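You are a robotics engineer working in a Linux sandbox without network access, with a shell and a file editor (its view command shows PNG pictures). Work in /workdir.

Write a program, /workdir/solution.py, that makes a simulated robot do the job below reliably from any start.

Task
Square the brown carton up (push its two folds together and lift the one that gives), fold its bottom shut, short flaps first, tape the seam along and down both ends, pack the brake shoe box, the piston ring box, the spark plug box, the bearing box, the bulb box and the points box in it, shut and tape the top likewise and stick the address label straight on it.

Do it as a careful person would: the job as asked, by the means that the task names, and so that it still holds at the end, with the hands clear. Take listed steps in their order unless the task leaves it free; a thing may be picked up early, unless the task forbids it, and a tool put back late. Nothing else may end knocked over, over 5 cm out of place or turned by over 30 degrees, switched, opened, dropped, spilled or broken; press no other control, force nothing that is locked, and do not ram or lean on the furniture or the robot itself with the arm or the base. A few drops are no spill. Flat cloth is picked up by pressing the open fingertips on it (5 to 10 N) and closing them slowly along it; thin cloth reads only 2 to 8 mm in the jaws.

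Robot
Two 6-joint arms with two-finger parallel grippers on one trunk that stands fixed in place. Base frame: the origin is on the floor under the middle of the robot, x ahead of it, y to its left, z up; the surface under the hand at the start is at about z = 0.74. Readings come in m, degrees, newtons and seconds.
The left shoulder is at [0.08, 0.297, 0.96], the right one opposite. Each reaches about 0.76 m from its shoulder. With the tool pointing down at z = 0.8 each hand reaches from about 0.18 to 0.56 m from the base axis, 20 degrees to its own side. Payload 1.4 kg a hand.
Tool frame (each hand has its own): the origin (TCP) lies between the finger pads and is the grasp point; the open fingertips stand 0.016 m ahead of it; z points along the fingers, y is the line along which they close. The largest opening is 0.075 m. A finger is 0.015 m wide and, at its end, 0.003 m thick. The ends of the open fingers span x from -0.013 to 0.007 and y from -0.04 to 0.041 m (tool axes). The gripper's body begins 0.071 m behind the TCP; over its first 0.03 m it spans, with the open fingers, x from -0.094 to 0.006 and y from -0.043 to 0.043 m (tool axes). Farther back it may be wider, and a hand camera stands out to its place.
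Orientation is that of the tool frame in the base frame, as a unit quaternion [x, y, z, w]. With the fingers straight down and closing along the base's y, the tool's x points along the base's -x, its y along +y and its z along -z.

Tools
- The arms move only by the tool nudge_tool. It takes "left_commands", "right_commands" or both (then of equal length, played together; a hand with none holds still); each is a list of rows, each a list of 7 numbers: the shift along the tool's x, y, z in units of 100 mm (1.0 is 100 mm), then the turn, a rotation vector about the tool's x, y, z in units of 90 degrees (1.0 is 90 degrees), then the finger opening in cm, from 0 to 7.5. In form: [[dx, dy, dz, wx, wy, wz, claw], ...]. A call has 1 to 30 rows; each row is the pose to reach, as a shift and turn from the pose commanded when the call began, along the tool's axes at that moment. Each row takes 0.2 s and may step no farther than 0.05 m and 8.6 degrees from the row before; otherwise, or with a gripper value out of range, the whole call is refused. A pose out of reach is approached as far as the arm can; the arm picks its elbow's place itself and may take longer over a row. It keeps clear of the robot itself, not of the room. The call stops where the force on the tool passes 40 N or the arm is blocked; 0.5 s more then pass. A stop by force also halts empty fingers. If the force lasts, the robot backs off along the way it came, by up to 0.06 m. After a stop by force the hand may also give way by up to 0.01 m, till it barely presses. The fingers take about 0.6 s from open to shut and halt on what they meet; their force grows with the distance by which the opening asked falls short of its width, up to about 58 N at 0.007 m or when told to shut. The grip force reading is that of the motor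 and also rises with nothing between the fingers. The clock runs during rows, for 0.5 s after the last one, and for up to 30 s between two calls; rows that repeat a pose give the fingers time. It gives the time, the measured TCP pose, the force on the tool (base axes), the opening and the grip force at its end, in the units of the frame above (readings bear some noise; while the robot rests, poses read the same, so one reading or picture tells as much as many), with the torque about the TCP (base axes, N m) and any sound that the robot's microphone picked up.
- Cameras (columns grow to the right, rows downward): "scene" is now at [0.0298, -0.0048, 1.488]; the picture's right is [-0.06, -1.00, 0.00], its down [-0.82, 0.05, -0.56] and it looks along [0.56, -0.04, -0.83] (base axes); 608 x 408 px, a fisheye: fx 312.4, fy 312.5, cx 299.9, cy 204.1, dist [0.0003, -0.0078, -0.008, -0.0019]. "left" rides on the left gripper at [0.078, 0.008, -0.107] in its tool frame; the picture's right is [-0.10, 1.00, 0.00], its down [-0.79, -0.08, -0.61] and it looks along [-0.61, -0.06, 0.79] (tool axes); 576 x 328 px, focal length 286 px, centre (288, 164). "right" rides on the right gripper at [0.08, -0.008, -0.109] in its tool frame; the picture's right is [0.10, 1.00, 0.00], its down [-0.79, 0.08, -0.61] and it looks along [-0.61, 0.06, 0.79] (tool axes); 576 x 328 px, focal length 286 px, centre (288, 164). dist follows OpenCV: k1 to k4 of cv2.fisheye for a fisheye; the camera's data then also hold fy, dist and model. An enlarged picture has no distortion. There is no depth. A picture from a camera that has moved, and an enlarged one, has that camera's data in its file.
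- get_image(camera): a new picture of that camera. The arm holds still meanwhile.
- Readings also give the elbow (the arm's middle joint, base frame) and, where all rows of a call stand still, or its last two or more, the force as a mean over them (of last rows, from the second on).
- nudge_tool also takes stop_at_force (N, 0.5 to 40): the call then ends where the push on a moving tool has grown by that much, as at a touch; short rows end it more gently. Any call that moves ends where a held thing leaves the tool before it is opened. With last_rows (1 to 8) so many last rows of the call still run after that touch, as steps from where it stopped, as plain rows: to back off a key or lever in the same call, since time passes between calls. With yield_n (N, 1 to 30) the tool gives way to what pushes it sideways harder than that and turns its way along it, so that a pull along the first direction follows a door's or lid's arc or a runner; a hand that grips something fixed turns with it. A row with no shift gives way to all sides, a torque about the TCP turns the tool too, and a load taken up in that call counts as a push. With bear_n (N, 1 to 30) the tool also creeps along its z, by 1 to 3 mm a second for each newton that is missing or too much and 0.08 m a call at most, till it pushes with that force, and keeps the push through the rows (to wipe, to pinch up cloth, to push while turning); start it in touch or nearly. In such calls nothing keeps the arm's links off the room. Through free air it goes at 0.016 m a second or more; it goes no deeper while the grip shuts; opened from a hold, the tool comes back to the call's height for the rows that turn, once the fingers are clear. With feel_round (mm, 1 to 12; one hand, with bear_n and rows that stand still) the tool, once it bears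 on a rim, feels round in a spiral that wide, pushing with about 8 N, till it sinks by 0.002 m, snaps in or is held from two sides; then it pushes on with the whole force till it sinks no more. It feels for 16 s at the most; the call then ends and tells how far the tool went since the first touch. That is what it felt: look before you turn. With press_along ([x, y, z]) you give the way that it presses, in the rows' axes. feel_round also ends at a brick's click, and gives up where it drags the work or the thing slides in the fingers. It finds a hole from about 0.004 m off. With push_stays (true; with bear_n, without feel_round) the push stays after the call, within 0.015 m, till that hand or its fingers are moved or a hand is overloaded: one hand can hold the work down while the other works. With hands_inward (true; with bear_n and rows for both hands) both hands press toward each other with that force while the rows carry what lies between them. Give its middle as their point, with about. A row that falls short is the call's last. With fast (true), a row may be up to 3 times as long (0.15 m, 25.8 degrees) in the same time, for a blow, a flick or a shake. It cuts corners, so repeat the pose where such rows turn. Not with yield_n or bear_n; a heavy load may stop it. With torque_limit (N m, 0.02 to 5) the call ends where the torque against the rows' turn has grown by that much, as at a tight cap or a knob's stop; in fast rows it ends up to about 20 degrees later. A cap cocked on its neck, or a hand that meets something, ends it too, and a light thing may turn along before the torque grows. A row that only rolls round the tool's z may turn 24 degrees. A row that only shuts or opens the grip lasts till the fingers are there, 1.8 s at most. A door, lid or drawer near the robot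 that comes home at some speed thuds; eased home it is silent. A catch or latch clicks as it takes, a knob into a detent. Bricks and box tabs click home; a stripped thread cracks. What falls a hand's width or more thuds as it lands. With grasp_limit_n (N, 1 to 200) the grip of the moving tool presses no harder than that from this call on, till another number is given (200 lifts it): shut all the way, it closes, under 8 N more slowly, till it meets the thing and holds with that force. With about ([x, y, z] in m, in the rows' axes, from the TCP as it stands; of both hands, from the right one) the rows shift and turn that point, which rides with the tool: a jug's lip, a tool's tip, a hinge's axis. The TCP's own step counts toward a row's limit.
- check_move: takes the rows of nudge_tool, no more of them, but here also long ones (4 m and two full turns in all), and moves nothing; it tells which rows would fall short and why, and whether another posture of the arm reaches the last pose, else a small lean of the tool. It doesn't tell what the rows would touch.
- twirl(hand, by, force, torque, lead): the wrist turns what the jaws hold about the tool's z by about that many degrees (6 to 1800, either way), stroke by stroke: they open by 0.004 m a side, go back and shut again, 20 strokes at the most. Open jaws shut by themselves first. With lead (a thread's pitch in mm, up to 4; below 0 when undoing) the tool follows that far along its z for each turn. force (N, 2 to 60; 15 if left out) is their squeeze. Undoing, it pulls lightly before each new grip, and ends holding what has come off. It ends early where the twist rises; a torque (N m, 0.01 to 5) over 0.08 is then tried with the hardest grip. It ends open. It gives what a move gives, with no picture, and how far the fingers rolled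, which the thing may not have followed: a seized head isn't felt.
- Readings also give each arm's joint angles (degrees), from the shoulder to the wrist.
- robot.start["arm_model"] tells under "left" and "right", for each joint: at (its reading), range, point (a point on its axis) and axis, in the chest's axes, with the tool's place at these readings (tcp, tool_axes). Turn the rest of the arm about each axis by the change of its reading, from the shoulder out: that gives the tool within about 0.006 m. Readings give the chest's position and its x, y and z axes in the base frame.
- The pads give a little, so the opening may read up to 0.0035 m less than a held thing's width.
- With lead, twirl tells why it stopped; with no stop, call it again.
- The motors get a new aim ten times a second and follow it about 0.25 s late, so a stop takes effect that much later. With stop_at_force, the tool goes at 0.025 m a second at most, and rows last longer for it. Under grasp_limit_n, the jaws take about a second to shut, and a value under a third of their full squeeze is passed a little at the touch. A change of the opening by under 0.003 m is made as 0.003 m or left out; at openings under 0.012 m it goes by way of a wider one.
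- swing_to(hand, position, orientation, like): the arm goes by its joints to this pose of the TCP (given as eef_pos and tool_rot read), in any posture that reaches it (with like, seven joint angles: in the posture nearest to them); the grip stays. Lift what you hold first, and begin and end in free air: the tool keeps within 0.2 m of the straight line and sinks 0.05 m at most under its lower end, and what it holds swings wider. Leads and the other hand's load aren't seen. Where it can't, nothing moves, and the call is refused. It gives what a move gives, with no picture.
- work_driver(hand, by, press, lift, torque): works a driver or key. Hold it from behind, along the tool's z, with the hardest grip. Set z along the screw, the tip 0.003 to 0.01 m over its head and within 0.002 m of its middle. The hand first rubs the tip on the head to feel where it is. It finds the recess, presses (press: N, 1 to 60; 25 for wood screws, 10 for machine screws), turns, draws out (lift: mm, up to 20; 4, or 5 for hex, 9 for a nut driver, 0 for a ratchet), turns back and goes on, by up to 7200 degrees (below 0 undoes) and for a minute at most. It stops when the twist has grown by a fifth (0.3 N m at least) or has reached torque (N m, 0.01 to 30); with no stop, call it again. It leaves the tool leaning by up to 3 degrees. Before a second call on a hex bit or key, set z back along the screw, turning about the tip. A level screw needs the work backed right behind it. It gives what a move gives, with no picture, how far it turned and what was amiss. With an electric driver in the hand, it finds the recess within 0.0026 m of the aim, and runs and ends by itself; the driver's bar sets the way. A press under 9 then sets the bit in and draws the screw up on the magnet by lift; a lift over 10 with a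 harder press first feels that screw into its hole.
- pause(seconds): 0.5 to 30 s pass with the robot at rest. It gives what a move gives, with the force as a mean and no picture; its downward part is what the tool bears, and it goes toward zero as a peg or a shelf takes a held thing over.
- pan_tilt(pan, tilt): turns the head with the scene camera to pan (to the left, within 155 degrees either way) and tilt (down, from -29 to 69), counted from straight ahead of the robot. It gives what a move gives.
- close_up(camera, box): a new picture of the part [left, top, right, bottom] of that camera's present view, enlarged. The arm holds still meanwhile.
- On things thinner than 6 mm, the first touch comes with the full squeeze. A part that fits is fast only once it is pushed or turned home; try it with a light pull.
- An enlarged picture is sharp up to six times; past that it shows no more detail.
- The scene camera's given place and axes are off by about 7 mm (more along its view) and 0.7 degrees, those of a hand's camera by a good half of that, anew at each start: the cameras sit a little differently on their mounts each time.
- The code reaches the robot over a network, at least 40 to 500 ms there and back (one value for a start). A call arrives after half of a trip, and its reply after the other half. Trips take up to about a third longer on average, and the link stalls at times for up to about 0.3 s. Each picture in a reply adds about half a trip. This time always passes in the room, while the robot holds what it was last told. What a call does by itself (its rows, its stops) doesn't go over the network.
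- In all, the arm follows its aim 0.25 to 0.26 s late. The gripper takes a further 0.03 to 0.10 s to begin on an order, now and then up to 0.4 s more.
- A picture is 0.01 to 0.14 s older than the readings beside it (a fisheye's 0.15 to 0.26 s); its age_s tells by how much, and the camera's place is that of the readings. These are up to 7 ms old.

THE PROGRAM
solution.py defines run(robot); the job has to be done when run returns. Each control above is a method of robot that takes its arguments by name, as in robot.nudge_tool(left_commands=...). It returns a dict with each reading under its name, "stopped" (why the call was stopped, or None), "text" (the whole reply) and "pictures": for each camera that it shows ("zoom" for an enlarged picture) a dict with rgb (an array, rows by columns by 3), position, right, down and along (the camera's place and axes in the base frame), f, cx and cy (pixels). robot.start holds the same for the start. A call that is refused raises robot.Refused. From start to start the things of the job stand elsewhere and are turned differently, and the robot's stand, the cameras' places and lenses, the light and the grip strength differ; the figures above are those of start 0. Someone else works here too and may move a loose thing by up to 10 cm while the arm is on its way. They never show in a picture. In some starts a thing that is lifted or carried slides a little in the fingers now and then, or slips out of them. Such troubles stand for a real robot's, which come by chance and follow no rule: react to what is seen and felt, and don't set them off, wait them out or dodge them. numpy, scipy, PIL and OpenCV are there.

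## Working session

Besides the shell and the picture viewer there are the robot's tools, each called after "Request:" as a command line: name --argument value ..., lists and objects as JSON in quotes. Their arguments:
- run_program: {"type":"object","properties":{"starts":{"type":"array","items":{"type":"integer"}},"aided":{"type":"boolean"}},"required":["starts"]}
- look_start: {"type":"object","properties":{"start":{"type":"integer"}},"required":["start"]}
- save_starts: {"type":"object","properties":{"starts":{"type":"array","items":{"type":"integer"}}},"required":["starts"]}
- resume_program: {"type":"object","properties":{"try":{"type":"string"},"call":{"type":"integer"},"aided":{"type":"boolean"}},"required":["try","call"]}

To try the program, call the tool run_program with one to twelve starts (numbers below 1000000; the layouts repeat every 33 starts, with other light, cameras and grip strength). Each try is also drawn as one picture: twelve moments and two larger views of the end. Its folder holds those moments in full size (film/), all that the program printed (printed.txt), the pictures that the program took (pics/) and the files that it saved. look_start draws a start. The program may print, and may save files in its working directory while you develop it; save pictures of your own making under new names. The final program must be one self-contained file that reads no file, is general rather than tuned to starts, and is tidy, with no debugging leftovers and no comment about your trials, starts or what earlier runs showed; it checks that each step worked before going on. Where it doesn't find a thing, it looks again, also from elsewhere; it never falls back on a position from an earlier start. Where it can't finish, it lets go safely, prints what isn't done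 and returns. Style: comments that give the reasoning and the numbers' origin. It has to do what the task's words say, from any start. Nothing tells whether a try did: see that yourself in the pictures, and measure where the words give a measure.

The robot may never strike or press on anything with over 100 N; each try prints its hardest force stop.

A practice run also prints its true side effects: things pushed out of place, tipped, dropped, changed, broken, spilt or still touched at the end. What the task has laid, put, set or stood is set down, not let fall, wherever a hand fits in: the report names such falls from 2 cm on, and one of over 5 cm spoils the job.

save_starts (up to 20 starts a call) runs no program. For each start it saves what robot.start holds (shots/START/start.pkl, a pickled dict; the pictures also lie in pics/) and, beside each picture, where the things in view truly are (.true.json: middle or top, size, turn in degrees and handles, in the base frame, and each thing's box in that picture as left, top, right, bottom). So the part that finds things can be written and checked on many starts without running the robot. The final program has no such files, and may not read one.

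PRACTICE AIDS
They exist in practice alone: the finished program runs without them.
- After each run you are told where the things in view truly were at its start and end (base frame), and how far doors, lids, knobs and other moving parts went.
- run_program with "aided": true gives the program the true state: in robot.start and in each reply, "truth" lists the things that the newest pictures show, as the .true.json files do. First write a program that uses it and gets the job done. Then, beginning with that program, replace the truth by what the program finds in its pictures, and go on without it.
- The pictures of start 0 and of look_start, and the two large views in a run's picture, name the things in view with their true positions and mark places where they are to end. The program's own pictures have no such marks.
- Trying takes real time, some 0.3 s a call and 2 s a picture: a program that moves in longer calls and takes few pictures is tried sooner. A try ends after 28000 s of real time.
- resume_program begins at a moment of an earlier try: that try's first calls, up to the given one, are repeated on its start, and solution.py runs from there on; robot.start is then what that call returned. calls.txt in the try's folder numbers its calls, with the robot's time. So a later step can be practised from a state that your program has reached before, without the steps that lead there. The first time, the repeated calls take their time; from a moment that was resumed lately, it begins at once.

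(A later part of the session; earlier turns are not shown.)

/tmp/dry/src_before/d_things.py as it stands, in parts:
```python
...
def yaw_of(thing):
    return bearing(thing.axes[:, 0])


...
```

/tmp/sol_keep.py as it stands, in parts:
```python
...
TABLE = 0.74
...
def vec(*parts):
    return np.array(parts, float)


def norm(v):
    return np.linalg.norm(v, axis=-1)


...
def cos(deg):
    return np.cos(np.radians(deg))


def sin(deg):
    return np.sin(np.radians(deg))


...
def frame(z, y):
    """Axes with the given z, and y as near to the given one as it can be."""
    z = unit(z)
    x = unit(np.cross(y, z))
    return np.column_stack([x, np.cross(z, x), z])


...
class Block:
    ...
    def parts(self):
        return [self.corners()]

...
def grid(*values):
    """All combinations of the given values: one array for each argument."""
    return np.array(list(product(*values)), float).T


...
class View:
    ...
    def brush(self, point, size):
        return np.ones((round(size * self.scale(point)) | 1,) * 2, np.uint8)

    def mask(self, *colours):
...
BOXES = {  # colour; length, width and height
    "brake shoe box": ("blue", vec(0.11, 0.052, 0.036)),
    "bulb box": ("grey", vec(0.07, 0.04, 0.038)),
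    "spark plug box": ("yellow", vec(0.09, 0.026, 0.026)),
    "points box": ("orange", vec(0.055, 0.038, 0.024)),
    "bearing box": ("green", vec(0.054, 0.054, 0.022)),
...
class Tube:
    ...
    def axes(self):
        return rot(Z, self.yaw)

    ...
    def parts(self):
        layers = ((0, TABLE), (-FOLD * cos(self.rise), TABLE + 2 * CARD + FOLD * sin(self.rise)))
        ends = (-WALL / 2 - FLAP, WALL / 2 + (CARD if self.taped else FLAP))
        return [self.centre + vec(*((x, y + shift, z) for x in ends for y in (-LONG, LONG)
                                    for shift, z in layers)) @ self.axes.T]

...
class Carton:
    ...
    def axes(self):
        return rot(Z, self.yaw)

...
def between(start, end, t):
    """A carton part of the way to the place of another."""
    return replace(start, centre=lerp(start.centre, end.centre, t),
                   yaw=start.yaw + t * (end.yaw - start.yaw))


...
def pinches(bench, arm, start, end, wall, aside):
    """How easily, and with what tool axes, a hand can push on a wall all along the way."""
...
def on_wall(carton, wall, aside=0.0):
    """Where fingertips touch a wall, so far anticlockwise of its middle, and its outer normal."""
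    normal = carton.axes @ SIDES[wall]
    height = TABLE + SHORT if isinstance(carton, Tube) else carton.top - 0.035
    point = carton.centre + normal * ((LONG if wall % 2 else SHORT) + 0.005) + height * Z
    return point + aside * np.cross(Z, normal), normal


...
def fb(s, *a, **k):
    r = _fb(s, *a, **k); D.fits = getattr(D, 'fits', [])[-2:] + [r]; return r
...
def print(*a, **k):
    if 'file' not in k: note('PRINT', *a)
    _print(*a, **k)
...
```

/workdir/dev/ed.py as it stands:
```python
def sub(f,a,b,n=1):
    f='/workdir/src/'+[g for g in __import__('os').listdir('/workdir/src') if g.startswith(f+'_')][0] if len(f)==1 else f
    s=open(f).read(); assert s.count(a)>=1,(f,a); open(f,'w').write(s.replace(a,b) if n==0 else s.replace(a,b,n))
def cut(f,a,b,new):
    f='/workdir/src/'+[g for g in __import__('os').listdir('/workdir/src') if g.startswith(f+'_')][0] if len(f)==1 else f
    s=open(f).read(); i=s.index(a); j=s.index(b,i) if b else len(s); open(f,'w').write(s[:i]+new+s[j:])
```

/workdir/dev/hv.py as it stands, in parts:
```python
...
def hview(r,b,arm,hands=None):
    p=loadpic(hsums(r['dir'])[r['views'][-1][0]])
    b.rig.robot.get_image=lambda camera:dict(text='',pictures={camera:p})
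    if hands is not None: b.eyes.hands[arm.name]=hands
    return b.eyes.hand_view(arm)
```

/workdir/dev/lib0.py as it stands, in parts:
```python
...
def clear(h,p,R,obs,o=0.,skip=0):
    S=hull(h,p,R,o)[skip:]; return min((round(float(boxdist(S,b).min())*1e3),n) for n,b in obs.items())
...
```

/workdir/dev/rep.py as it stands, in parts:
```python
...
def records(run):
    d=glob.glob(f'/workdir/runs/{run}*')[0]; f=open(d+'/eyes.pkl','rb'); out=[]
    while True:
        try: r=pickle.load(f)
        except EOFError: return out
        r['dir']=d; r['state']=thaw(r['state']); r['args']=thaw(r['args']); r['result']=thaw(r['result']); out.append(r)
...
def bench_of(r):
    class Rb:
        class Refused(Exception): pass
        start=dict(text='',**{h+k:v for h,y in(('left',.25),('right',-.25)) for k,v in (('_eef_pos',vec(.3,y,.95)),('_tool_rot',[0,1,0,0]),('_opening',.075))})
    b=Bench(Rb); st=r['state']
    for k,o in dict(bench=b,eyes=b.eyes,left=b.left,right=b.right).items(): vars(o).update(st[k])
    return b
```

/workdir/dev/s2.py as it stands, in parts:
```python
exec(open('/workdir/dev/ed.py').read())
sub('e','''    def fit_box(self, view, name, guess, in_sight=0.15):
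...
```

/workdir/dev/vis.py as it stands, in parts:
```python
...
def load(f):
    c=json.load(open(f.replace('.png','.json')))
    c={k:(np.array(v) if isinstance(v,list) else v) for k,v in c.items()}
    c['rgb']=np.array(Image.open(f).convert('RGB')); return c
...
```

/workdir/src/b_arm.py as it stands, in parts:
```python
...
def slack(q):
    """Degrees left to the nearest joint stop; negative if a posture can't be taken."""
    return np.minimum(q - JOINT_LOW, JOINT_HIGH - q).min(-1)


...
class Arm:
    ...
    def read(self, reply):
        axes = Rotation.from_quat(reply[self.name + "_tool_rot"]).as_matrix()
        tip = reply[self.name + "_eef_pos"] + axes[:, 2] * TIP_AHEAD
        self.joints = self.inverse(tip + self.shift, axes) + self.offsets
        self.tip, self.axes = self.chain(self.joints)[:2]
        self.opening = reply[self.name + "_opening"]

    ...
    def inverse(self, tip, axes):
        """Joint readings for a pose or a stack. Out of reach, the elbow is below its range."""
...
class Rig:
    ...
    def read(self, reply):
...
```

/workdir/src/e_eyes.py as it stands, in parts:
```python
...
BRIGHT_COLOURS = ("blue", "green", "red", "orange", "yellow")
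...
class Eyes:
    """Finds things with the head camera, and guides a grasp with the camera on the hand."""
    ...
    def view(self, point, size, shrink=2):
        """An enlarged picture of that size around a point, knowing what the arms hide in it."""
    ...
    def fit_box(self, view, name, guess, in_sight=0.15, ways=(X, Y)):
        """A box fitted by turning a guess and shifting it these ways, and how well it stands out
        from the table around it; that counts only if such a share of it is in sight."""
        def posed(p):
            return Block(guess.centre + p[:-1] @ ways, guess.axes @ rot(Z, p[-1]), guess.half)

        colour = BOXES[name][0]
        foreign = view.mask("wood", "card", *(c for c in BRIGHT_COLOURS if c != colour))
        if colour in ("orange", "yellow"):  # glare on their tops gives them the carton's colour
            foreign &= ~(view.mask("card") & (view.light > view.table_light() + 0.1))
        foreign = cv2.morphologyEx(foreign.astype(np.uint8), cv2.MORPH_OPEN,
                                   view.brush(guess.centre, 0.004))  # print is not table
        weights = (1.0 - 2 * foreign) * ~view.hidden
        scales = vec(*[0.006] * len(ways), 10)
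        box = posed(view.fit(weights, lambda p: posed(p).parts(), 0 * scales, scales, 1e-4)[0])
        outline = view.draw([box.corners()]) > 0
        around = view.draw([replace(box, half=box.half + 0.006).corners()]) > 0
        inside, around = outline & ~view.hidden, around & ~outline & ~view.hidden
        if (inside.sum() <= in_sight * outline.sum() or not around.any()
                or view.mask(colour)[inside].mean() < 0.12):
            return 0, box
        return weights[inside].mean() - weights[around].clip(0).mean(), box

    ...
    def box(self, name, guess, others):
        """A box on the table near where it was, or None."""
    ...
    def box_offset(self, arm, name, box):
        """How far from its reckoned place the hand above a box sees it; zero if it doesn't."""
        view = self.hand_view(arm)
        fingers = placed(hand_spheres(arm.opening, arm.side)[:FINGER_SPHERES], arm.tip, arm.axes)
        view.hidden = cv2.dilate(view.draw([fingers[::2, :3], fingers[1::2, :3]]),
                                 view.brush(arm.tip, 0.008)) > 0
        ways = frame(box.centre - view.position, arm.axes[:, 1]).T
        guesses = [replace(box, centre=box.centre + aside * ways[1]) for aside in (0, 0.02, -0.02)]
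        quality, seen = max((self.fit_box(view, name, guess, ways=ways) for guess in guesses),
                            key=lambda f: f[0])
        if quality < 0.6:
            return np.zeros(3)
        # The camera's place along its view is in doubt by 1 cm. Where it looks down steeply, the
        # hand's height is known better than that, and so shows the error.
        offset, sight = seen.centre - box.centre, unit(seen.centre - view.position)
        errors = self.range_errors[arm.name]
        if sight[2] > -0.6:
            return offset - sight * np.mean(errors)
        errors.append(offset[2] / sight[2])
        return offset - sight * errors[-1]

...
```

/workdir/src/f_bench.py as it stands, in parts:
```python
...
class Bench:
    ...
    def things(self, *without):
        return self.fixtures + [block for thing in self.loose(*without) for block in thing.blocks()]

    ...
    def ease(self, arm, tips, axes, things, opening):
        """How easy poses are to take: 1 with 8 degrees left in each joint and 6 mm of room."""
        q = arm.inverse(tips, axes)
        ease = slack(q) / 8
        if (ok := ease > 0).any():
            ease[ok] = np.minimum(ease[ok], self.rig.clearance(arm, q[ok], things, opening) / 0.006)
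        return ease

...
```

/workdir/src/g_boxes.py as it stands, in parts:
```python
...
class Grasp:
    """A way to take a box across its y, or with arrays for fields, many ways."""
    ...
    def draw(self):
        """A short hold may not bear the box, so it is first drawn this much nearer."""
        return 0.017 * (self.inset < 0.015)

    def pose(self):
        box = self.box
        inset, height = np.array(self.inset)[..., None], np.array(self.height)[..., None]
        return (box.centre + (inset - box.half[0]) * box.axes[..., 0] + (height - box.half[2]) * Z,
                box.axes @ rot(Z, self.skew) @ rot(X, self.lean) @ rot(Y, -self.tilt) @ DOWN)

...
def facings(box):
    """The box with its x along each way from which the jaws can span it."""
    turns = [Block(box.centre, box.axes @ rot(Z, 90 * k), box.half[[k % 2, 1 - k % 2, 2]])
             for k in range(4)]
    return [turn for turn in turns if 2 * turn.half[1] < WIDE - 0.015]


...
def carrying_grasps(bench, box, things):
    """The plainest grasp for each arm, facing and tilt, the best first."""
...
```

```bash
cd /workdir; grep -n -B12 -A14 "OFFSET" dev/*.py | grep -v "^dev/s_" | head -120; ls -t dev/*.py | head -12; sed -n 1,110p src/c_view.py
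```

```text
dev/wrap.py-93-watch(Eyes, 'carton', a_carton); watch(Eyes, 'box', a_box); watch(Eyes, 'gun', a_gun); watch(Eyes, 'label', a_label); watch(Eyes, 'held_gun', a_held)
dev/wrap.py-94-watch(Eyes, 'fingertip', lambda s, r, arm: note('tip', arm.name, arm.tip, r and ((r[1] - r[0].project(arm.tip)) / r[0].scale(arm.tip) * 1e3).round(1)))
dev/wrap.py-95-_hv = Eyes.hand_view
dev/wrap.py-96-def hv(s, arm):
dev/wrap.py-97-    v = _hv(s, arm); D.views.append((int(v.picture['rgb'].sum()), np.packbits(v.hidden), v)); return v
dev/wrap.py-98-Eyes.hand_view = hv
dev/wrap.py-99-_fb = Eyes.fit_box
dev/wrap.py-100-def fb(s, *a, **k):
dev/wrap.py-101-    r = _fb(s, *a, **k); D.fits = getattr(D, 'fits', [])[-2:] + [r]; return r
dev/wrap.py-102-Eyes.fit_box = fb
dev/wrap.py-103-def a_off(s, r, arm, n, box):
dev/wrap.py-104-    q, b = max(D.fits, key=lambda f: f[0]); d = b.centre - box.centre
dev/wrap.py:105:    note('OFFSET', arm.name[0], n[:3], (d * 1e3).round()[:2], 'y%.0f q%.2f' % (wrap(yaw_of(b) - yaw_of(box)), q), arm.joints.round()); overlay(D.views[-1][2], b.parts(), 'hand')
dev/wrap.py-106-watch(Eyes, 'box_offset', a_off)
dev/wrap.py-107-watch(Eyes, 'calibrate_hand', lambda s, r, arm: note('HAND', arm.name, (s.hands[arm.name][0][:2] * 1e3).round(1), s.hands[arm.name][1]))
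dev/wrap.py-108-_move = Rig.move
dev/wrap.py-109-def move(s, paths, *a, **k):
dev/wrap.py-110-    first = next(iter(paths.values()))
dev/wrap.py-111-    if D.trace and isinstance(first, list):
dev/wrap.py-112-        for i in range(len(first)): move(s, {arm: p[i] for arm, p in paths.items()}, *a, **{**k, 'hold': k.get('hold', 0) * (i == len(first) - 1)})
dev/wrap.py-113-        return
dev/wrap.py-114-    try: _move(s, paths, *a, **k)
dev/wrap.py-115-    finally:
dev/wrap.py-116-        note('    ', *['%s %s e%s r%.0f%s o%.1f' % (arm.name[0], arm.contact(), ((arm.contact() - arm.contact(arm.aim)) * 1e3).round().astype(int), norm(turn_between(arm.axes, arm.aim.axes)), ' F%.0f' % norm(arm.aim.push) if arm.aim.push.any() else '', arm.opening * 1e3) for arm in paths], '| ' + true_carton() if 'brown carton' in D.fresh else '')
dev/wrap.py-117-        if D.trace:
dev/wrap.py-118-            f = D.last; s.read(s.robot.get_image(camera='scene')); note('          ', true_roller(s), true_carton(), 'f', *[f.get(a.name + '_wrist_force') for a in paths], *['%s=%s' % (n[13:15], v['centre']) for n, v in sorted(D.fresh.items()) if n.endswith(('left wall', 'right wall'))])
dev/wrap.py-119-Rig.move = move
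dev/s_.py
dev/dry.py
dev/hv2.py
dev/s2.py
dev/s3.py
dev/hv.py
dev/x_hand.py
dev/wrap.py
dev/mk.py
dev/tb.py
dev/e_.py
dev/bl.py
# --------------------------------------------------------------------------------------- pictures

# Colours are told apart by log(R/G) and log(G/B), which shade and exposure leave alone. These are
# the ranges (low, high) of the two, measured with the carton's colour balanced to CARD_COLOUR.
CARD_COLOUR, WOOD_COLOUR = vec(0.2, 0.36), vec(0.16, 0.2)
COLOURS = {
    "card": ((0.12, 0.28), (0.28, 0.46)),
    "wood": ((0.1, 0.27), (0.1, 0.28)),
    "grey": ((-0.12, 0.1), (-0.11, 0.17)),
    "blue": ((-3, -0.03), (-3, -0.14)),
    "green": ((-3, -0.14), (0.04, 3)),
    "red": ((0.36, 4), (-0.3, 0.25)),
    "orange": ((0.28, 1.2), (0.27, 4)),
    "yellow": ((-0.1, 0.28), (0.48, 4)),
}


class View:
    """An enlarged picture (a pinhole view), with the camera's mounting error taken out."""

    def __init__(self, picture, mount, cast, shrink=2):
        rgb = cv2.resize(picture["rgb"], None, fx=1 / shrink, fy=1 / shrink,
                         interpolation=cv2.INTER_AREA)
        logs = np.log(cv2.GaussianBlur(rgb.astype(np.float32), (0, 0), 0.7) + 4)
        self.chroma = logs[..., :2] - logs[..., 1:] - cast
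        self.light = logs.mean(-1)
        self.glare = rgb[..., 0] > 243  # the red is cut off there, and with it log(R/G)
        self.white = (rgb.max(-1) > 243) & (rgb.min(-1) > 185)  # too bright to show its colour
        self.shape = self.light.shape
        self.focal = picture["f"] / shrink
        self.middle = vec(picture["cx"], picture["cy"]) / shrink - 0.5
        self.hidden = np.zeros(self.shape, bool)
        self.picture = picture
        self.remount(mount)

    def remount(self, mount):
        """mount: the camera's shift (3 numbers) and turn (3 more) from where it is said to be."""
        given = np.column_stack([self.picture[axis] for axis in ("right", "down", "along")])
        self.position = self.picture["position"] + given @ mount[:3]
        self.axes = given @ turned(mount[3:])

    def project(self, points):
        d = (points - self.position) @ self.axes
        return self.middle + self.focal * d[..., :2] / np.maximum(d[..., 2:], 0.05)

    def locate(self, pixels, height):
        """The points at that height which these pixels show."""
        flat = (pixels - self.middle) / self.focal
        rays = flat @ self.axes[:, :2].T + self.axes[:, 2]
        return self.position + rays * (height - self.position[2]) / rays[..., 2:]

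    def scale(self, points):
        """Pixels per metre at these points."""
        return self.focal / np.maximum((points - self.position) @ self.axes[:, 2], 0.05)

    def brush(self, point, size):
        return np.ones((round(size * self.scale(point)) | 1,) * 2, np.uint8)

    def mask(self, *colours):
        found = np.zeros(self.shape, bool)
        for colour in colours:
            low, high = np.transpose(COLOURS[colour])
            found |= ((self.chroma > low) & (self.chroma < high)).all(-1)
            if colour == "card":
                found |= self.glare & (self.chroma[..., 1] > 0.2) & (self.chroma[..., 1] < high[1])
        return found

    def likeness_to_card(self):
        """From -1 to 1. Shade can shift the table's colour halfway to the carton's, so the line
        between the two is drawn softly, and where the fewest pixels lie."""
        brown, yellowness = self.mask("wood", "card"), self.chroma[..., 1]
        levels = np.arange(0.24, 0.335, 0.01)
        counts = (abs(yellowness[brown][:, None] - levels) < 0.02).sum(0) + 1
        level = levels[np.argmin(counts * (1 + 10 * abs(levels - 0.28)))]
        likeness = np.where(brown, np.clip((yellowness - level) / 0.05, -1, 1), -1)
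        return np.where(self.glare & self.mask("card"), 1, likeness)

    def table_light(self):
        wood = self.light[self.mask("wood")]
        return np.median(wood if len(wood) else self.light)

    def draw(self, parts):
        """The silhouette of a body made of convex parts, each given by its corner points."""
        canvas = np.zeros(self.shape, np.uint8)
        for part in parts:
            hull = cv2.convexHull(np.rint(self.project(part) * 16).astype(np.int32))
            cv2.fillConvexPoly(canvas, hull, 1, shift=4)
        return canvas

    def cover(self, spheres, margin):
        """The pixels that these spheres, grown by a margin, may hide."""
        canvas = np.zeros(self.shape, np.uint8)
        radii = (spheres[:, 3] + margin) * self.scale(spheres[:, :3])
        for pixel, radius in zip(self.project(spheres[:, :3]), radii):
            cv2.circle(canvas, np.rint(pixel).astype(int).tolist(), int(radius), 1, -1)
        return canvas > 0

    def sample(self, image, points):
        """The values of a map of this view at a grid of points."""
        return cv2.remap(image.astype(np.float32), self.project(points).astype(np.float32), None,
                         cv2.INTER_NEAREST)

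    def patches(self, mask, least, most=np.inf):
        """The pixels of each patch of a mask whose area on the table is within these bounds."""
        _, labels = cv2.connectedComponents(mask.astype(np.uint8))
        patches = [np.argwhere(labels == k)[:, ::-1]
                   for k in np.flatnonzero(np.bincount(labels.ravel()) > 30) if k]
        return [patch for patch in patches
                if least < len(patch) / self.scale(self.locate(patch.mean(0), TABLE))**2 < most]
```

```bash
cd /workdir; cat dev/hv2.py; echo ------; cat dev/hv.py; cat dev/base.py
```

```text
exec(open('hv.py').read())
tiles=[]; fb=Eyes.fit_box; F=[]
def fb2(s,v,*a,**k): r=fb(s,v,*a,**k); F.append((*r,v)); return r
Eyes.fit_box=fb2
for run in sys.argv[1:]:
  rs=records(run); H={}
  for r in [r for r in rs if r['name']=='calibrate_hand']:
    b=bench_of(r); arm=getattr(b,r['args'][0][1]); v=hview(r,b,arm,H.get(arm.name,(np.zeros(6),np.zeros(2)))); b.eyes.calibrate_hand(arm); H[arm.name]=b.eyes.hands[arm.name]
  for r in [r for r in rs if r['name']=='box_offset']:
    b=bench_of(r); arm=getattr(b,r['args'][0][1]); name,box=r['args'][1:]
    if arm.tip[2]<0.778: continue
    v=hview(r,b,arm,H[arm.name]); F.clear(); o=b.eyes.box_offset(arm,name,box); q,s,v=max(F,key=lambda f:f[0])
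    im=cv2.resize(v.picture['rgb'][...,::-1],None,fx=.5,fy=.5,interpolation=cv2.INTER_AREA); cv2.drawContours(im,cv2.findContours(v.draw(s.parts()),0,1)[0],-1,(0,255,0))
    im=im[:110,70:210].copy(); cv2.putText(im,'%d %d %d q%d'%(*((s.centre-box.centre)*1e3).round(),q*100),(2,104),0,.42,(255,255,255) if o.any() else (0,0,255)); tiles.append(im)
tiles+=[tiles[0]*0]*(-len(tiles)%9)
cv2.imwrite('/workdir/v/m.png',np.vstack([np.hstack(tiles[k:k+9]) for k in range(0,len(tiles),9)]))
------
exec(open('/workdir/dev/rep.py').read())
@lru_cache
def hsums(d): return {int(cv2.imread(f).sum()):f for f in glob.glob(d+'/pics/*_left.png')+glob.glob(d+'/pics/*_right.png')}
def hview(r,b,arm,hands=None):
    p=loadpic(hsums(r['dir'])[r['views'][-1][0]])
    b.rig.robot.get_image=lambda camera:dict(text='',pictures={camera:p})
    if hands is not None: b.eyes.hands[arm.name]=hands
    return b.eyes.hand_view(arm)
import glob,pickle,sys,time,json,os
SRC=[f for f in sorted(glob.glob('/workdir/src/[a-w]_*.py'))]
exec(compile(''.join(open(f).read() for f in SRC),'SRC','exec'))
np.set_printoptions(precision=3,suppress=True,linewidth=200)
def loadpic(f):
    d=json.load(open(f[:-4]+'.json')); d={k:(np.array(v) if isinstance(v,list) else v) for k,v in d.items()}; d['rgb']=cv2.imread(f)[...,::-1].copy(); return d
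def resample(pics,point,size,head):
    """what close_up would give, made from pictures taken from the same place"""
    al=unit(point-head['position']); r=unit(np.cross(head['down'],al)); dn=np.cross(al,r); f=304/np.tan(size/2/norm(point-head['position']))
    u,v=np.meshgrid(np.arange(608)+.5-304,np.arange(608)+.5-304); rays=u[...,None]*r+v[...,None]*dn+f*al; out=np.full((608,608,3),90,np.uint8)
    for p in sorted(pics,key=lambda p:p['f']):
        x,y,z=(rays@p[k] for k in('right','down','along'))
        if p.get('model')=='fisheye':
            q=np.hypot(x,y); t=np.arctan2(q,z); k=p['dist']; t=t*(1+k[0]*t**2+k[1]*t**4+k[2]*t**6+k[3]*t**8); x,y=x*t/q,y*t/q
        else: x,y=x/z,y/z
        mx,my=(p['cx']-.5+p['f']*x).astype('f4'),(p['cy']-.5+p['f']*y).astype('f4'); H,W=p['rgb'].shape[:2]; ok=(mx>0)&(mx<W-1)&(my>0)&(my<H-1)
        out[ok]=cv2.remap(p['rgb'],mx,my,cv2.INTER_LINEAR)[ok]
    return dict(rgb=out,position=head['position'],right=r,down=dn,along=al,f=f,cx=304,cy=304)
class OffEyes(Eyes):
    def __init__(s,pics,head): s.pics,s.head=pics,head; s.mount,s.cast=np.zeros(6),np.zeros(2); s.views=[]
    def view(s,point,size,shrink=2):
        v=View(resample(s.pics,point,size,s.head),s.mount,s.cast,shrink); s.views.append(v); return v
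def overlay(v,parts,size=None):
    im=cv2.resize(v.picture['rgb'],v.shape[::-1],interpolation=cv2.INTER_AREA)[...,::-1].copy()
    im[v.hidden]=im[v.hidden]//2+np.uint8([60,0,0]); cv2.drawContours(im,cv2.findContours(v.draw(parts),0,1)[0],-1,(0,255,0)); return im if size is None else cv2.resize(im,(size,size))
```

```bash
cd /workdir/dev; cat > hv3.py <<'E'
exec(open('hv.py').read())
tiles=[]; fb=Eyes.fit_box; F=[]
def fb2(s,v,*a,**k): r=fb(s,v,*a,**k); F.append((*r,v)); return r
Eyes.fit_box=fb2
out={}; old=pickle.load(open('/tmp/hv_old.pkl','rb')) if sys.argv[1]!='old' else {}
for d in sorted(glob.glob('/workdir/runs/1[34][0357]_*')):
  run=os.path.basename(d)
  if run<'135' : continue
  for r in [r for r in records(run) if r['name']=='box_offset']:
    b=bench_of(r); arm=getattr(b,r['args'][0][1]); name,box=r['args'][1:]
    try: v=hview(r,b,arm)
    except KeyError: continue
    F.clear(); o=b.eyes.box_offset(arm,name,box); q,s,v=max(F,key=lambda f:f[0]); out[run,r['n']]=(q,o)
    if old and (norm(old[run,r['n']][1]-o)>0.003 or q<0.6):
      print(len(tiles),run,r['n'],name,'%.2f'%old[run,r['n']][0],(old[run,r['n']][1]*1e3).round(),'%.2f'%q,(o*1e3).round())
      im=cv2.resize(v.picture['rgb'][...,::-1],None,fx=.5,fy=.5,interpolation=cv2.INTER_AREA); cv2.drawContours(im,cv2.findContours(v.draw(s.parts()),0,1)[0],-1,(0,255,0));cv2.drawContours(im,cv2.findContours(v.draw(box.parts()),0,1)[0],-1,(255,0,255))
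      im=im[:130,44:244].copy(); cv2.putText(im,'%d: %d %d %d q%d'%(len(tiles),*((s.centre-box.centre)*1e3).round(),q*100),(2,124),0,.42,(255,255,255) if o.any() else (0,0,255)); tiles.append(im)
print(len(out))
if not old: pickle.dump(out,open('/tmp/hv_old.pkl','wb'))
else:
  tiles+=[tiles[0]*0]*(-len(tiles)%6)
  cv2.imwrite('/workdir/v/m.png',np.vstack([np.hstack(tiles[k:k+6]) for k in range(0,len(tiles),6)]))
E
time python hv3.py old; time python hv3.py new
```

```text
536
0 135_start101 167 piston ring box 0.39 [0. 0. 0.] 0.39 [0. 0. 0.]
1 135_start103 545 brake shoe box 0.37 [0. 0. 0.] 0.37 [0. 0. 0.]
2 135_start103 768 piston ring box 0.30 [0. 0. 0.] 0.30 [0. 0. 0.]
3 135_start105 106 bearing box 0.00 [0. 0. 0.] 0.00 [0. 0. 0.]
4 135_start120 488 spark plug box 0.00 [0. 0. 0.] 0.00 [0. 0. 0.]
5 137_start134 284 piston ring box 0.34 [0. 0. 0.] 0.34 [0. 0. 0.]
6 137_start134 797 points box 0.26 [0. 0. 0.] 0.26 [0. 0. 0.]
7 137_start136 169 piston ring box 0.49 [0. 0. 0.] 0.49 [0. 0. 0.]
8 137_start136 601 brake shoe box 0.00 [0. 0. 0.] 0.00 [0. 0. 0.]
9 137_start138 115 bearing box 0.00 [0. 0. 0.] 0.00 [0. 0. 0.]
10 140_start148 566 brake shoe box 0.55 [0. 0. 0.] 0.55 [0. 0. 0.]
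11 140_start153 655 piston ring box 0.00 [0. 0. 0.] 0.00 [0. 0. 0.]
12 143_start147 153 points box 0.00 [0. 0. 0.] 0.00 [0. 0. 0.]
13 143_start157 606 piston ring box 0.46 [0. 0. 0.] 0.46 [0. 0. 0.]
14 143_start164 141 piston ring box 0.54 [0. 0. 0.] 0.54 [0. 0. 0.]
15 143_start164 199 points box 0.00 [0. 0. 0.] 0.00 [0. 0. 0.]
536
real	0m51.306s
user	0m49.508s
sys	0m0.304s

real	0m48.970s
user	0m49.010s
sys	0m0.148s
```

View /workdir/v/m.png

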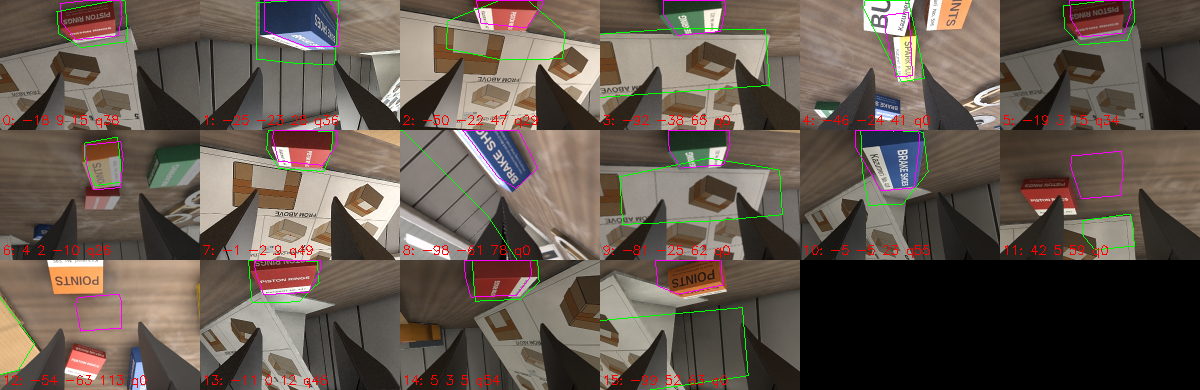

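```bash
cd /workdir/dev; sed -n '/def ease(/,/def glance_at/p' ../src/f_bench.py; grep -n "points box" ../src/d_things.py; grep -n -A8 "^def slack" ../src/*.py; grep -n "RANGES\|^LOW\|^HIGH" ../src/b_arm.py | head -4; cat > s_.py <<'E'
exec(open('/workdir/dev/rep.py').read())
for run,ns in (('143_start164',(195,218)),('135_start131',range(150,158))):
  for r in records(run):
    if r['name']=='box' and r['n'] in ns and r['args'][0]=='points box':
        b=bench_of(r); box=b.items['points box']; print(run,r['n'],box.centre,yaw_of(box))
        for m,arm,g in carrying_grasps(b,box,b.things(box)):
            print('  ',round(m,2),arm.name,g.box.half,g.tilt,g.inset,round(g.height,4),g.lean,g.skew,arm.inverse(*g.pose()).round())
E
python s_.py
```

```text
    def ease(self, arm, tips, axes, things, opening):
        """How easy poses are to take: 1 with 8 degrees left in each joint and 6 mm of room."""
        q = arm.inverse(tips, axes)
        ease = slack(q) / 8
        if (ok := ease > 0).any():
            ease[ok] = np.minimum(ease[ok], self.rig.clearance(arm, q[ok], things, opening) / 0.006)
        return ease

    def ease_from_above(self, arm, tips, axes, things, opening):
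        return np.minimum(*(self.ease(arm, tips + up * Z, axes, things, opening)
                            for up in (0, 0.06)))

    def glance_at_carton(self, *guesses):
15:    "points box": ("orange", vec(0.055, 0.038, 0.024)),
../src/b_arm.py:19:def slack(q):
../src/b_arm.py-20-    """Degrees left to the nearest joint stop; negative if a posture can't be taken."""
../src/b_arm.py-21-    return np.minimum(q - JOINT_LOW, JOINT_HIGH - q).min(-1)
../src/b_arm.py-22-
../src/b_arm.py-23-
../src/b_arm.py-24-@lru_cache
../src/b_arm.py-25-def hand_spheres(opening, camera_side):
../src/b_arm.py-26-    """The gripper in tool axes about the fingertips: wedge fingers, body, wrist, camera stalk."""
../src/b_arm.py-27-    spheres = []
143_start164 195 [0.77  0.187 0.752] 77.54223976505466
   1.64 left [0.019 0.028 0.012] 56.0 0.019 0.015 0.0 -20.0 [  4.  81.  36.   5.  67. -16.]
143_start164 218 [0.774 0.163 0.752] 92.54223976505466
135_start131 154 [0.773 0.189 0.752] 78.08963228120494
   1.66 left [0.019 0.028 0.012] 56.0 0.014 0.012 0.0 0.0 [ 8. 76. 48. -5. 87. -2.]
135_start131 156 [0.773 0.189 0.752] 78.08963228120494
   1.66 left [0.019 0.028 0.012] 56.0 0.014 0.012 0.0 0.0 [ 8. 76. 48. -5. 87. -2.]
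```

```bash
cd /workdir/dev; grep -a "^ *\(19[6-9]\|20[0-6]\) " ../runs/143_start164/log.txt | cut -c1-180; sed -n '196,207p' ../runs/143_start164/calls.txt | cut -c1-200; grep -n "JOINT_LOW" ../src/b_arm.py | head -2; sed -n '/def clearance/,/def [a-z]*(/p' ../src/b_arm.py; cat > s_.py <<'E'
exec(open('/workdir/dev/rep.py').read())
for run,ns in (('143_start164',(195,218)),):
  for r in records(run):
    if r['name']=='box' and r['n'] in ns and r['args'][0]=='points box':
        b=bench_of(r); box=b.items['points box']; print(run,r['n'],box.centre,yaw_of(box))
        arm=b.left
        for facing in facings(box):
            tilt,height,inset,lean,skew=grid(range(50,66,1),(0.010,0.012,0.0135,0.015,0.0175),(0.006,0.009,0.014,0.019),(-7,0,7),(-30,-20,-10,0,10,20,30))
            g=Grasp(facing,tilt,inset,height,lean,skew); t,a=g.pose()
            sl=slack(arm.inverse(t,a)); su=slack(arm.inverse(t+0.06*Z,a)); e0=b.ease(arm,t,a,b.things(box),g.jaws); e=g.ease(b,arm,b.things(box))
            ov=inset - facing.half[1] * abs(sin(skew) / cos(skew))
            ok=np.flatnonzero((e0>0)&(lean==0)&(ov>0.002))
            for k in ok[np.argsort(-e0[ok])][:14]: print('  ',round(yaw_of(facing)),tilt[k],height[k],inset[k],skew[k],'ov %.0f slack %.0f up %.0f e0 %.2f e %.2f'%(ov[k]*1e3,sl[k],su[k],e0[k],e[k]),arm.inverse(t[k],a[k]).round())
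E
python s_.py
```

```text
197  293.1 points box (array([0.77 , 0.187, 0.752]), 78)
198  294.5      l [0.774 0.192 0.813] e[ 4  5 13] r1 o75.0 
199  294.5 OFFSET l poi [-99.  52.] y-60 q0.00 [  4.  75.  36.  11.  67. -16.]
200  295.8      l [0.773 0.192 0.804] e[2 5 9] r1 o75.0 
201  296.9      l [0.771 0.188 0.796] e[0 1 1] r1 o75.0 
202  298.8      l [0.769 0.187 0.752] e[-1  0 -3] r1 o75.0 
203  299.8      l [0.772 0.187 0.756] e[1 0 1] r1 o75.0 
204  306.1      l [0.772 0.187 0.756] e[1 0 1] r1 o0.6 
205  308.2      l [0.772 0.187 0.756] e[1 0 1] r1 o75.0 
205  308.2 PRINT the points box is not in the hand; trying again
206  309.5      l [0.773 0.188 0.757] e[1 1 2] r0 o75.0 r [ 0.493 -0.301  1.137] e[0 0 0] r0 o0.0 
196 293.1 s nudge_tool
197 293.3 s close_up
198 294.5 s nudge_tool
199 294.7 s get_image
200 295.8 s nudge_tool
201 296.9 s nudge_tool
202 298.8 s nudge_tool
203 299.8 s nudge_tool
204 306.1 s nudge_tool
205 308.2 s nudge_tool
206 309.5 s nudge_tool
207 311.0 s nudge_tool
5:JOINT_LOW = vec(-146, -86, 24, -86, 4, -116)
21:    return np.minimum(q - JOINT_LOW, JOINT_HIGH - q).min(-1)
    def clearance(self, arm, q, things, opening=None):
        return self.gaps(arm, q, things, opening).min(0)

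    def gaps(self, arm, q, things, opening):
143_start164 195 [0.77  0.187 0.752] 77.54223976505466
   -12 56.0 0.0175 0.014 -20.0 ov 4 slack 17 up 16 e0 1.51 e 1.51 [  4.  78.  41.   3.  67. -16.]
   -12 56.0 0.0175 0.019 -20.0 ov 9 slack 12 up 11 e0 1.33 e 1.33 [  4.  81.  36.   6.  67. -16.]
   -12 55.0 0.015 0.014 -20.0 ov 4 slack 14 up 13 e0 1.33 e 1.33 [  4.  80.  38.   6.  67. -17.]
   -12 55.0 0.0135 0.014 -20.0 ov 4 slack 14 up 13 e0 1.33 e 1.33 [  4.  80.  38.   5.  67. -17.]
   -12 55.0 0.0175 0.014 -20.0 ov 4 slack 14 up 13 e0 1.33 e 1.33 [  4.  79.  38.   6.  67. -17.]
   -12 56.0 0.015 0.019 -20.0 ov 9 slack 12 up 11 e0 1.23 e 1.23 [  4.  81.  36.   5.  67. -16.]
   -12 56.0 0.015 0.014 -20.0 ov 4 slack 17 up 16 e0 1.23 e 1.23 [  4.  79.  41.   3.  67. -16.]
   -12 55.0 0.012 0.014 -20.0 ov 4 slack 14 up 14 e0 1.18 e 1.18 [  4.  80.  38.   5.  67. -17.]
   -12 57.0 0.0175 0.019 -20.0 ov 9 slack 15 up 15 e0 1.17 e 1.17 [  4.  80.  39.   3.  66. -16.]
   -12 57.0 0.0175 0.014 -20.0 ov 4 slack 19 up 19 e0 1.17 e 1.17 [  4.  78.  43.   0.  66. -16.]
   -12 54.0 0.0175 0.014 -20.0 ov 4 slack 11 up 9 e0 1.14 e 1.14 [  4.  80.  35.   9.  67. -17.]
   -12 54.0 0.0135 0.014 -20.0 ov 4 slack 11 up 10 e0 1.14 e 1.14 [  4.  81.  35.   8.  67. -17.]
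   -12 54.0 0.015 0.014 -20.0 ov 4 slack 11 up 10 e0 1.14 e 1.14 [  4.  81.  35.   9.  67. -17.]
   -12 54.0 0.012 0.014 -20.0 ov 4 slack 11 up 10 e0 1.14 e 1.14 [  4.  81.  35.   8.  67. -17.]
143_start164 218 [0.774 0.163 0.752] 92.54223976505466
```

```bash
cd /workdir/dev; cp ../src/e_eyes.py /tmp/e_eyes.bak; cat > e_.py <<'E'
exec(open('/workdir/dev/ed.py').read())
sub('e','''                                 view.brush(arm.tip, 0.008)) > 0
        ways = frame(box.centre - view.position, arm.axes[:, 1]).T
        guesses = [replace(box, centre=box.centre + aside * ways[1]) for aside in (0, 0.02, -0.02)]
''','''                                 view.brush(arm.tip, 0.008)) > 0
        # Seen from low down, the wall or the sign is behind the box, and says nothing of its edge.
        plain = ~view.mask("wood", "card", *BRIGHT_COLOURS, BOXES[name][0])
        view.hidden |= cv2.morphologyEx(plain.astype(np.uint8), cv2.MORPH_OPEN,
                                        view.brush(box.centre, 0.02)) > 0
        ways = frame(box.centre - view.position, arm.axes[:, 1]).T
        guesses = [replace(box, centre=box.centre + 0.02 * way)
                   for way in (0, *ways[1:], *-ways[1:])]
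''')
E
python e_.py; grep -n "BRIGHT_COLOURS =" -B2 -A2 ../src/*.py; sed -i 's/\[-2:\] + \[r\]/[-4:] + [r]/' wrap.py; time python hv3.py new
```

```text
../src/e_eyes.py-3-HEAD_TILT = 55  # from here the whole table is in view
../src/e_eyes.py-4-STATION = 1.1  # this job has so much of the table, from the wall; beyond lie another job's parts
../src/e_eyes.py:5:BRIGHT_COLOURS = ("blue", "green", "red", "orange", "yellow")
../src/e_eyes.py-6-# The last 0.04 of the shut fingers in tool axes: a wedge, measured in enlarged pictures.
../src/e_eyes.py-7-FINGERS = vec(*((x, side * y, z) for z, back, y in ((0, -0.0047, 0.0013), (-0.04, -0.0363, 0.0085))
0 135_start101 167 piston ring box 0.39 [0. 0. 0.] 0.82 [ 4. -4.  2.]
1 135_start103 545 brake shoe box 0.37 [0. 0. 0.] 0.92 [-11. -12.   9.]
2 135_start103 768 piston ring box 0.30 [0. 0. 0.] 0.86 [ 7. -0.  9.]
3 135_start105 106 bearing box 0.00 [0. 0. 0.] 0.70 [-1. -7. 13.]
4 135_start120 488 spark plug box 0.00 [0. 0. 0.] 0.97 [11. 12.  0.]
5 135_start131 158 points box 0.71 [ 15. -10.   2.] 0.81 [19. -9.  1.]
6 137_start134 284 piston ring box 0.34 [0. 0. 0.] 0.78 [-2. -5.  4.]
7 137_start134 797 points box 0.26 [0. 0. 0.] 0.27 [0. 0. 0.]
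8 137_start136 169 piston ring box 0.49 [0. 0. 0.] 0.86 [4. 2. 5.]
9 137_start136 601 brake shoe box 0.00 [0. 0. 0.] 0.96 [-17. -15.  18.]
10 137_start138 115 bearing box 0.00 [0. 0. 0.] 0.69 [ 3. -3.  5.]
11 137_start142 578 spark plug box 0.77 [3. 8. 5.] 0.87 [12. -0. -1.]
12 140_start145 613 spark plug box 0.88 [10.  2. -3.] 0.95 [13. -4. -5.]
13 140_start146 651 points box 0.76 [-4.  6.  6.] 0.94 [-0.  3.  3.]
14 140_start148 566 brake shoe box 0.55 [0. 0. 0.] 0.89 [5. 1. 0.]
15 140_start151 551 spark plug box 0.70 [ 7.  4. -0.] 0.71 [20.  7.  0.]
16 140_start153 477 spark plug box 0.68 [-2.  4.  0.] 0.96 [6. 8. 0.]
17 140_start153 655 piston ring box 0.00 [0. 0. 0.] 0.90 [ 16. -69.   8.]
18 143_start147 153 points box 0.00 [0. 0. 0.] 0.96 [-51. -18.   0.]
19 143_start157 606 piston ring box 0.46 [0. 0. 0.] 0.96 [-5.  1.  0.]
20 143_start163 529 brake shoe box 0.84 [-18.  -3.   0.] 0.85 [-13.  -4.   0.]
21 143_start164 141 piston ring box 0.54 [0. 0. 0.] 0.89 [ 8. -2.  2.]
22 143_start164 199 points box 0.00 [0. 0. 0.] 0.82 [-5.  4. 13.]
536
real	1m16.608s
user	1m16.543s
sys	0m0.212s
```

View /workdir/v/m.png

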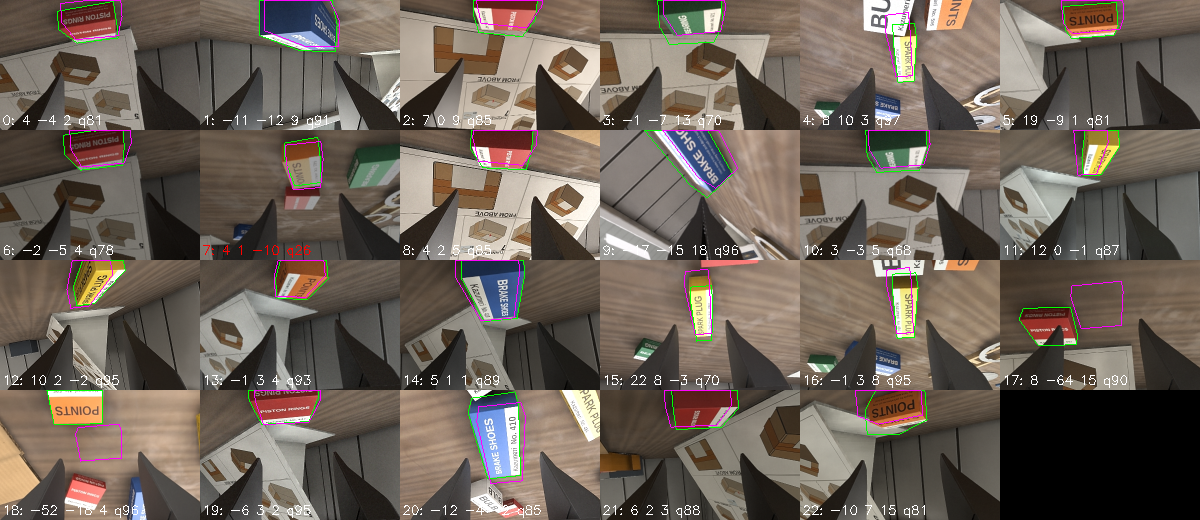

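```bash
cd /workdir/dev; cp /tmp/e_eyes.bak ../src/e_eyes.py; cat > e_.py <<'E'
exec(open('/workdir/dev/ed.py').read())
sub('e','''        guesses = [replace(box, centre=box.centre + aside * ways[1]) for aside in (0, 0.02, -0.02)]
''','''        guesses = [replace(box, centre=box.centre + 0.02 * way)
                   for way in (0, *ways[1:], *-ways[1:])]
''')
sub('e','''        weights = (1.0 - 2 * foreign) * ~view.hidden
''','''        # A box has white on it, but a wide field without colour is the wall or the sign behind it.
        backdrop = cv2.morphologyEx((~view.mask("wood", "card", colour)).astype(np.uint8),
                                    cv2.MORPH_OPEN, view.brush(guess.centre, 0.025))
        weights = np.minimum(1.0 - 2 * foreign, 1 - 1.3 * backdrop) * ~view.hidden
''')
E
python e_.py; grep -n -A7 "^BOXES" ../src/d_things.py; time python hv3.py new
```

```text
11:BOXES = {  # colour; length, width and height
12-    "brake shoe box": ("blue", vec(0.11, 0.052, 0.036)),
13-    "bulb box": ("grey", vec(0.07, 0.04, 0.038)),
14-    "spark plug box": ("yellow", vec(0.09, 0.026, 0.026)),
15-    "points box": ("orange", vec(0.055, 0.038, 0.024)),
16-    "bearing box": ("green", vec(0.054, 0.054, 0.022)),
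17-    "piston ring box": ("red", vec(0.056, 0.056, 0.018)),
18-}
0 135_start101 167 piston ring box 0.39 [0. 0. 0.] 0.73 [ 4. -4.  2.]
1 135_start103 545 brake shoe box 0.37 [0. 0. 0.] 0.92 [-11. -12.   9.]
2 135_start103 768 piston ring box 0.30 [0. 0. 0.] 0.77 [7. 2. 8.]
3 135_start105 106 bearing box 0.00 [0. 0. 0.] 0.64 [-1. -6. 11.]
4 135_start120 488 spark plug box 0.00 [0. 0. 0.] 0.83 [12. 12.  0.]
5 135_start131 158 points box 0.71 [ 15. -10.   2.] 0.81 [19. -9.  1.]
6 137_start134 284 piston ring box 0.34 [0. 0. 0.] 0.69 [-0. -6.  3.]
7 137_start134 713 spark plug box 0.97 [-2.  1.  0.] 0.46 [0. 0. 0.]
8 137_start134 797 points box 0.26 [0. 0. 0.] 0.27 [0. 0. 0.]
9 137_start136 169 piston ring box 0.49 [0. 0. 0.] 0.84 [4. 2. 5.]
10 137_start136 601 brake shoe box 0.00 [0. 0. 0.] 0.94 [-6. -4. 13.]
11 137_start138 115 bearing box 0.00 [0. 0. 0.] 0.70 [ 3. -3.  5.]
12 137_start142 578 spark plug box 0.77 [3. 8. 5.] 0.87 [12. -0. -1.]
13 140_start145 613 spark plug box 0.88 [10.  2. -3.] 0.95 [13. -4. -5.]
14 140_start146 651 points box 0.76 [-4.  6.  6.] 0.94 [-0.  3.  3.]
15 140_start148 566 brake shoe box 0.55 [0. 0. 0.] 0.83 [ 5.  2. -1.]
16 140_start151 551 spark plug box 0.70 [ 7.  4. -0.] 0.71 [20.  7.  0.]
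17 140_start153 477 spark plug box 0.68 [-2.  4.  0.] 0.94 [ 8. 10.  0.]
18 140_start153 655 piston ring box 0.00 [0. 0. 0.] 0.90 [ 17. -70.   7.]
19 143_start147 153 points box 0.00 [0. 0. 0.] 0.96 [-51. -18.   0.]
20 143_start157 606 piston ring box 0.46 [0. 0. 0.] 0.89 [-5.  1.  0.]
21 143_start163 529 brake shoe box 0.84 [-18.  -3.   0.] 0.85 [-13.  -3.   0.]
22 143_start164 141 piston ring box 0.54 [0. 0. 0.] 0.77 [ 7. -2.  1.]
23 143_start164 199 points box 0.00 [0. 0. 0.] 0.78 [18. -3.  3.]
536
real	1m22.115s
user	1m22.105s
sys	0m0.184s
```

View /workdir/v/m.png

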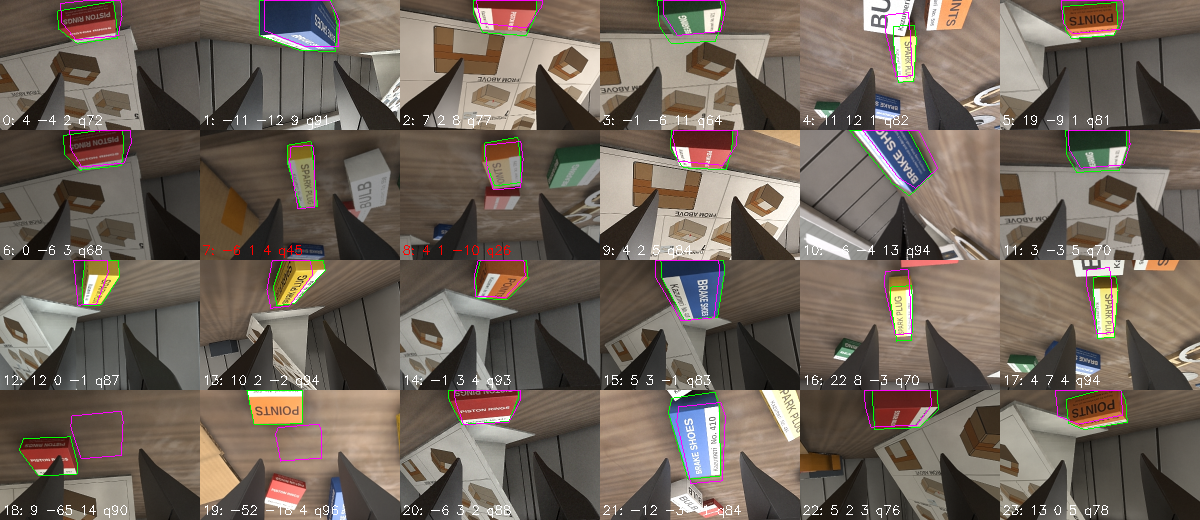

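```bash
cd /workdir/dev; python - <<'E'
import pickle,numpy as np
o=pickle.load(open('/tmp/hv_old.pkl','rb'))
print(sorted(int(round(v[1][2]*1e3)) for v in o.values() if abs(v[1][2])>1e-6))
E
cat > e_.py <<'E'
exec(open('/workdir/dev/ed.py').read())
sub('e','''        # A box has white on it, but a wide field without colour is the wall or the sign behind it.
        backdrop = cv2.morphologyEx((~view.mask("wood", "card", colour)).astype(np.uint8),
                                    cv2.MORPH_OPEN, view.brush(guess.centre, 0.025))
        weights = np.minimum(1.0 - 2 * foreign, 1 - 1.3 * backdrop) * ~view.hidden
''','''        weights = 1.0 - 2 * foreign
        if view.position[2] < TABLE + 0.12:  # from so low, the wall or the sign is behind the box
            backdrop = cv2.morphologyEx((~view.mask("wood", "card", colour)).astype(np.uint8),
                                        cv2.MORPH_OPEN, view.brush(guess.centre, 0.025))
            weights = np.minimum(weights, 1 - 1.3 * backdrop)
        weights *= ~view.hidden
''')
E
python e_.py; cat > s_.py <<'E'
exec(open('/workdir/dev/rep.py').read())
for r in records('143_start163'):
    if r['name']=='carton' and r['n'] in (941,):
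        b=bench_of(r); b.carton=start=r['result']; target=replace(start,centre=vec(.43,.03,0),yaw=-16); print(start,b.spot)
        for share in (1,.6,.3):
          for wall in range(4):
            if on_wall(start,wall)[1][1]>-0.5:
                end=between(start,target,share); sides={1:wall,-1:(wall+2)%4}
                print(share,wall,on_wall(start,wall)[1],[round(pinches(b,arm,start,end,sides[arm.side],0)[0],2) for arm in b.arms])
E
python s_.py
```

```text
[-4, -3, -3, -2, -1, -1, -1, 0, 0, 0, 0, 0, 0, 1, 2, 2, 2, 2, 2, 2, 2, 2, 2, 2, 2, 3, 3, 3, 3, 3, 3, 3, 3, 4, 4, 4, 4, 4, 5, 5, 6, 6, 6, 6, 6, 6, 7, 7, 7, 7, 10]
Carton(centre=array([0.485, 0.007, 0.   ]), yaw=np.float64(-19.25), inverted=False, flaps=array([90., 90., 90., 90.]), skew=np.float64(-0.1875), taped=True) [0.41 0.03 0.  ]
1 0 [ 0.944 -0.33   0.   ] [np.float64(-14.72), np.float64(1.61)]
1 1 [0.33  0.944 0.   ] [np.float64(1.46), np.float64(1.54)]
1 2 [-0.944  0.33   0.   ] [np.float64(1.35), np.float64(-0.62)]
0.6 0 [ 0.944 -0.33   0.   ] [np.float64(-14.86), np.float64(1.71)]
0.6 1 [0.33  0.944 0.   ] [np.float64(1.46), np.float64(1.6)]
0.6 2 [-0.944  0.33   0.   ] [np.float64(1.53), np.float64(-0.29)]
0.3 0 [ 0.944 -0.33   0.   ] [np.float64(-14.96), np.float64(1.19)]
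0.3 1 [0.33  0.944 0.   ] [np.float64(1.46), np.float64(1.6)]
0.3 2 [-0.944  0.33   0.   ] [np.float64(1.19), np.float64(-0.23)]
```

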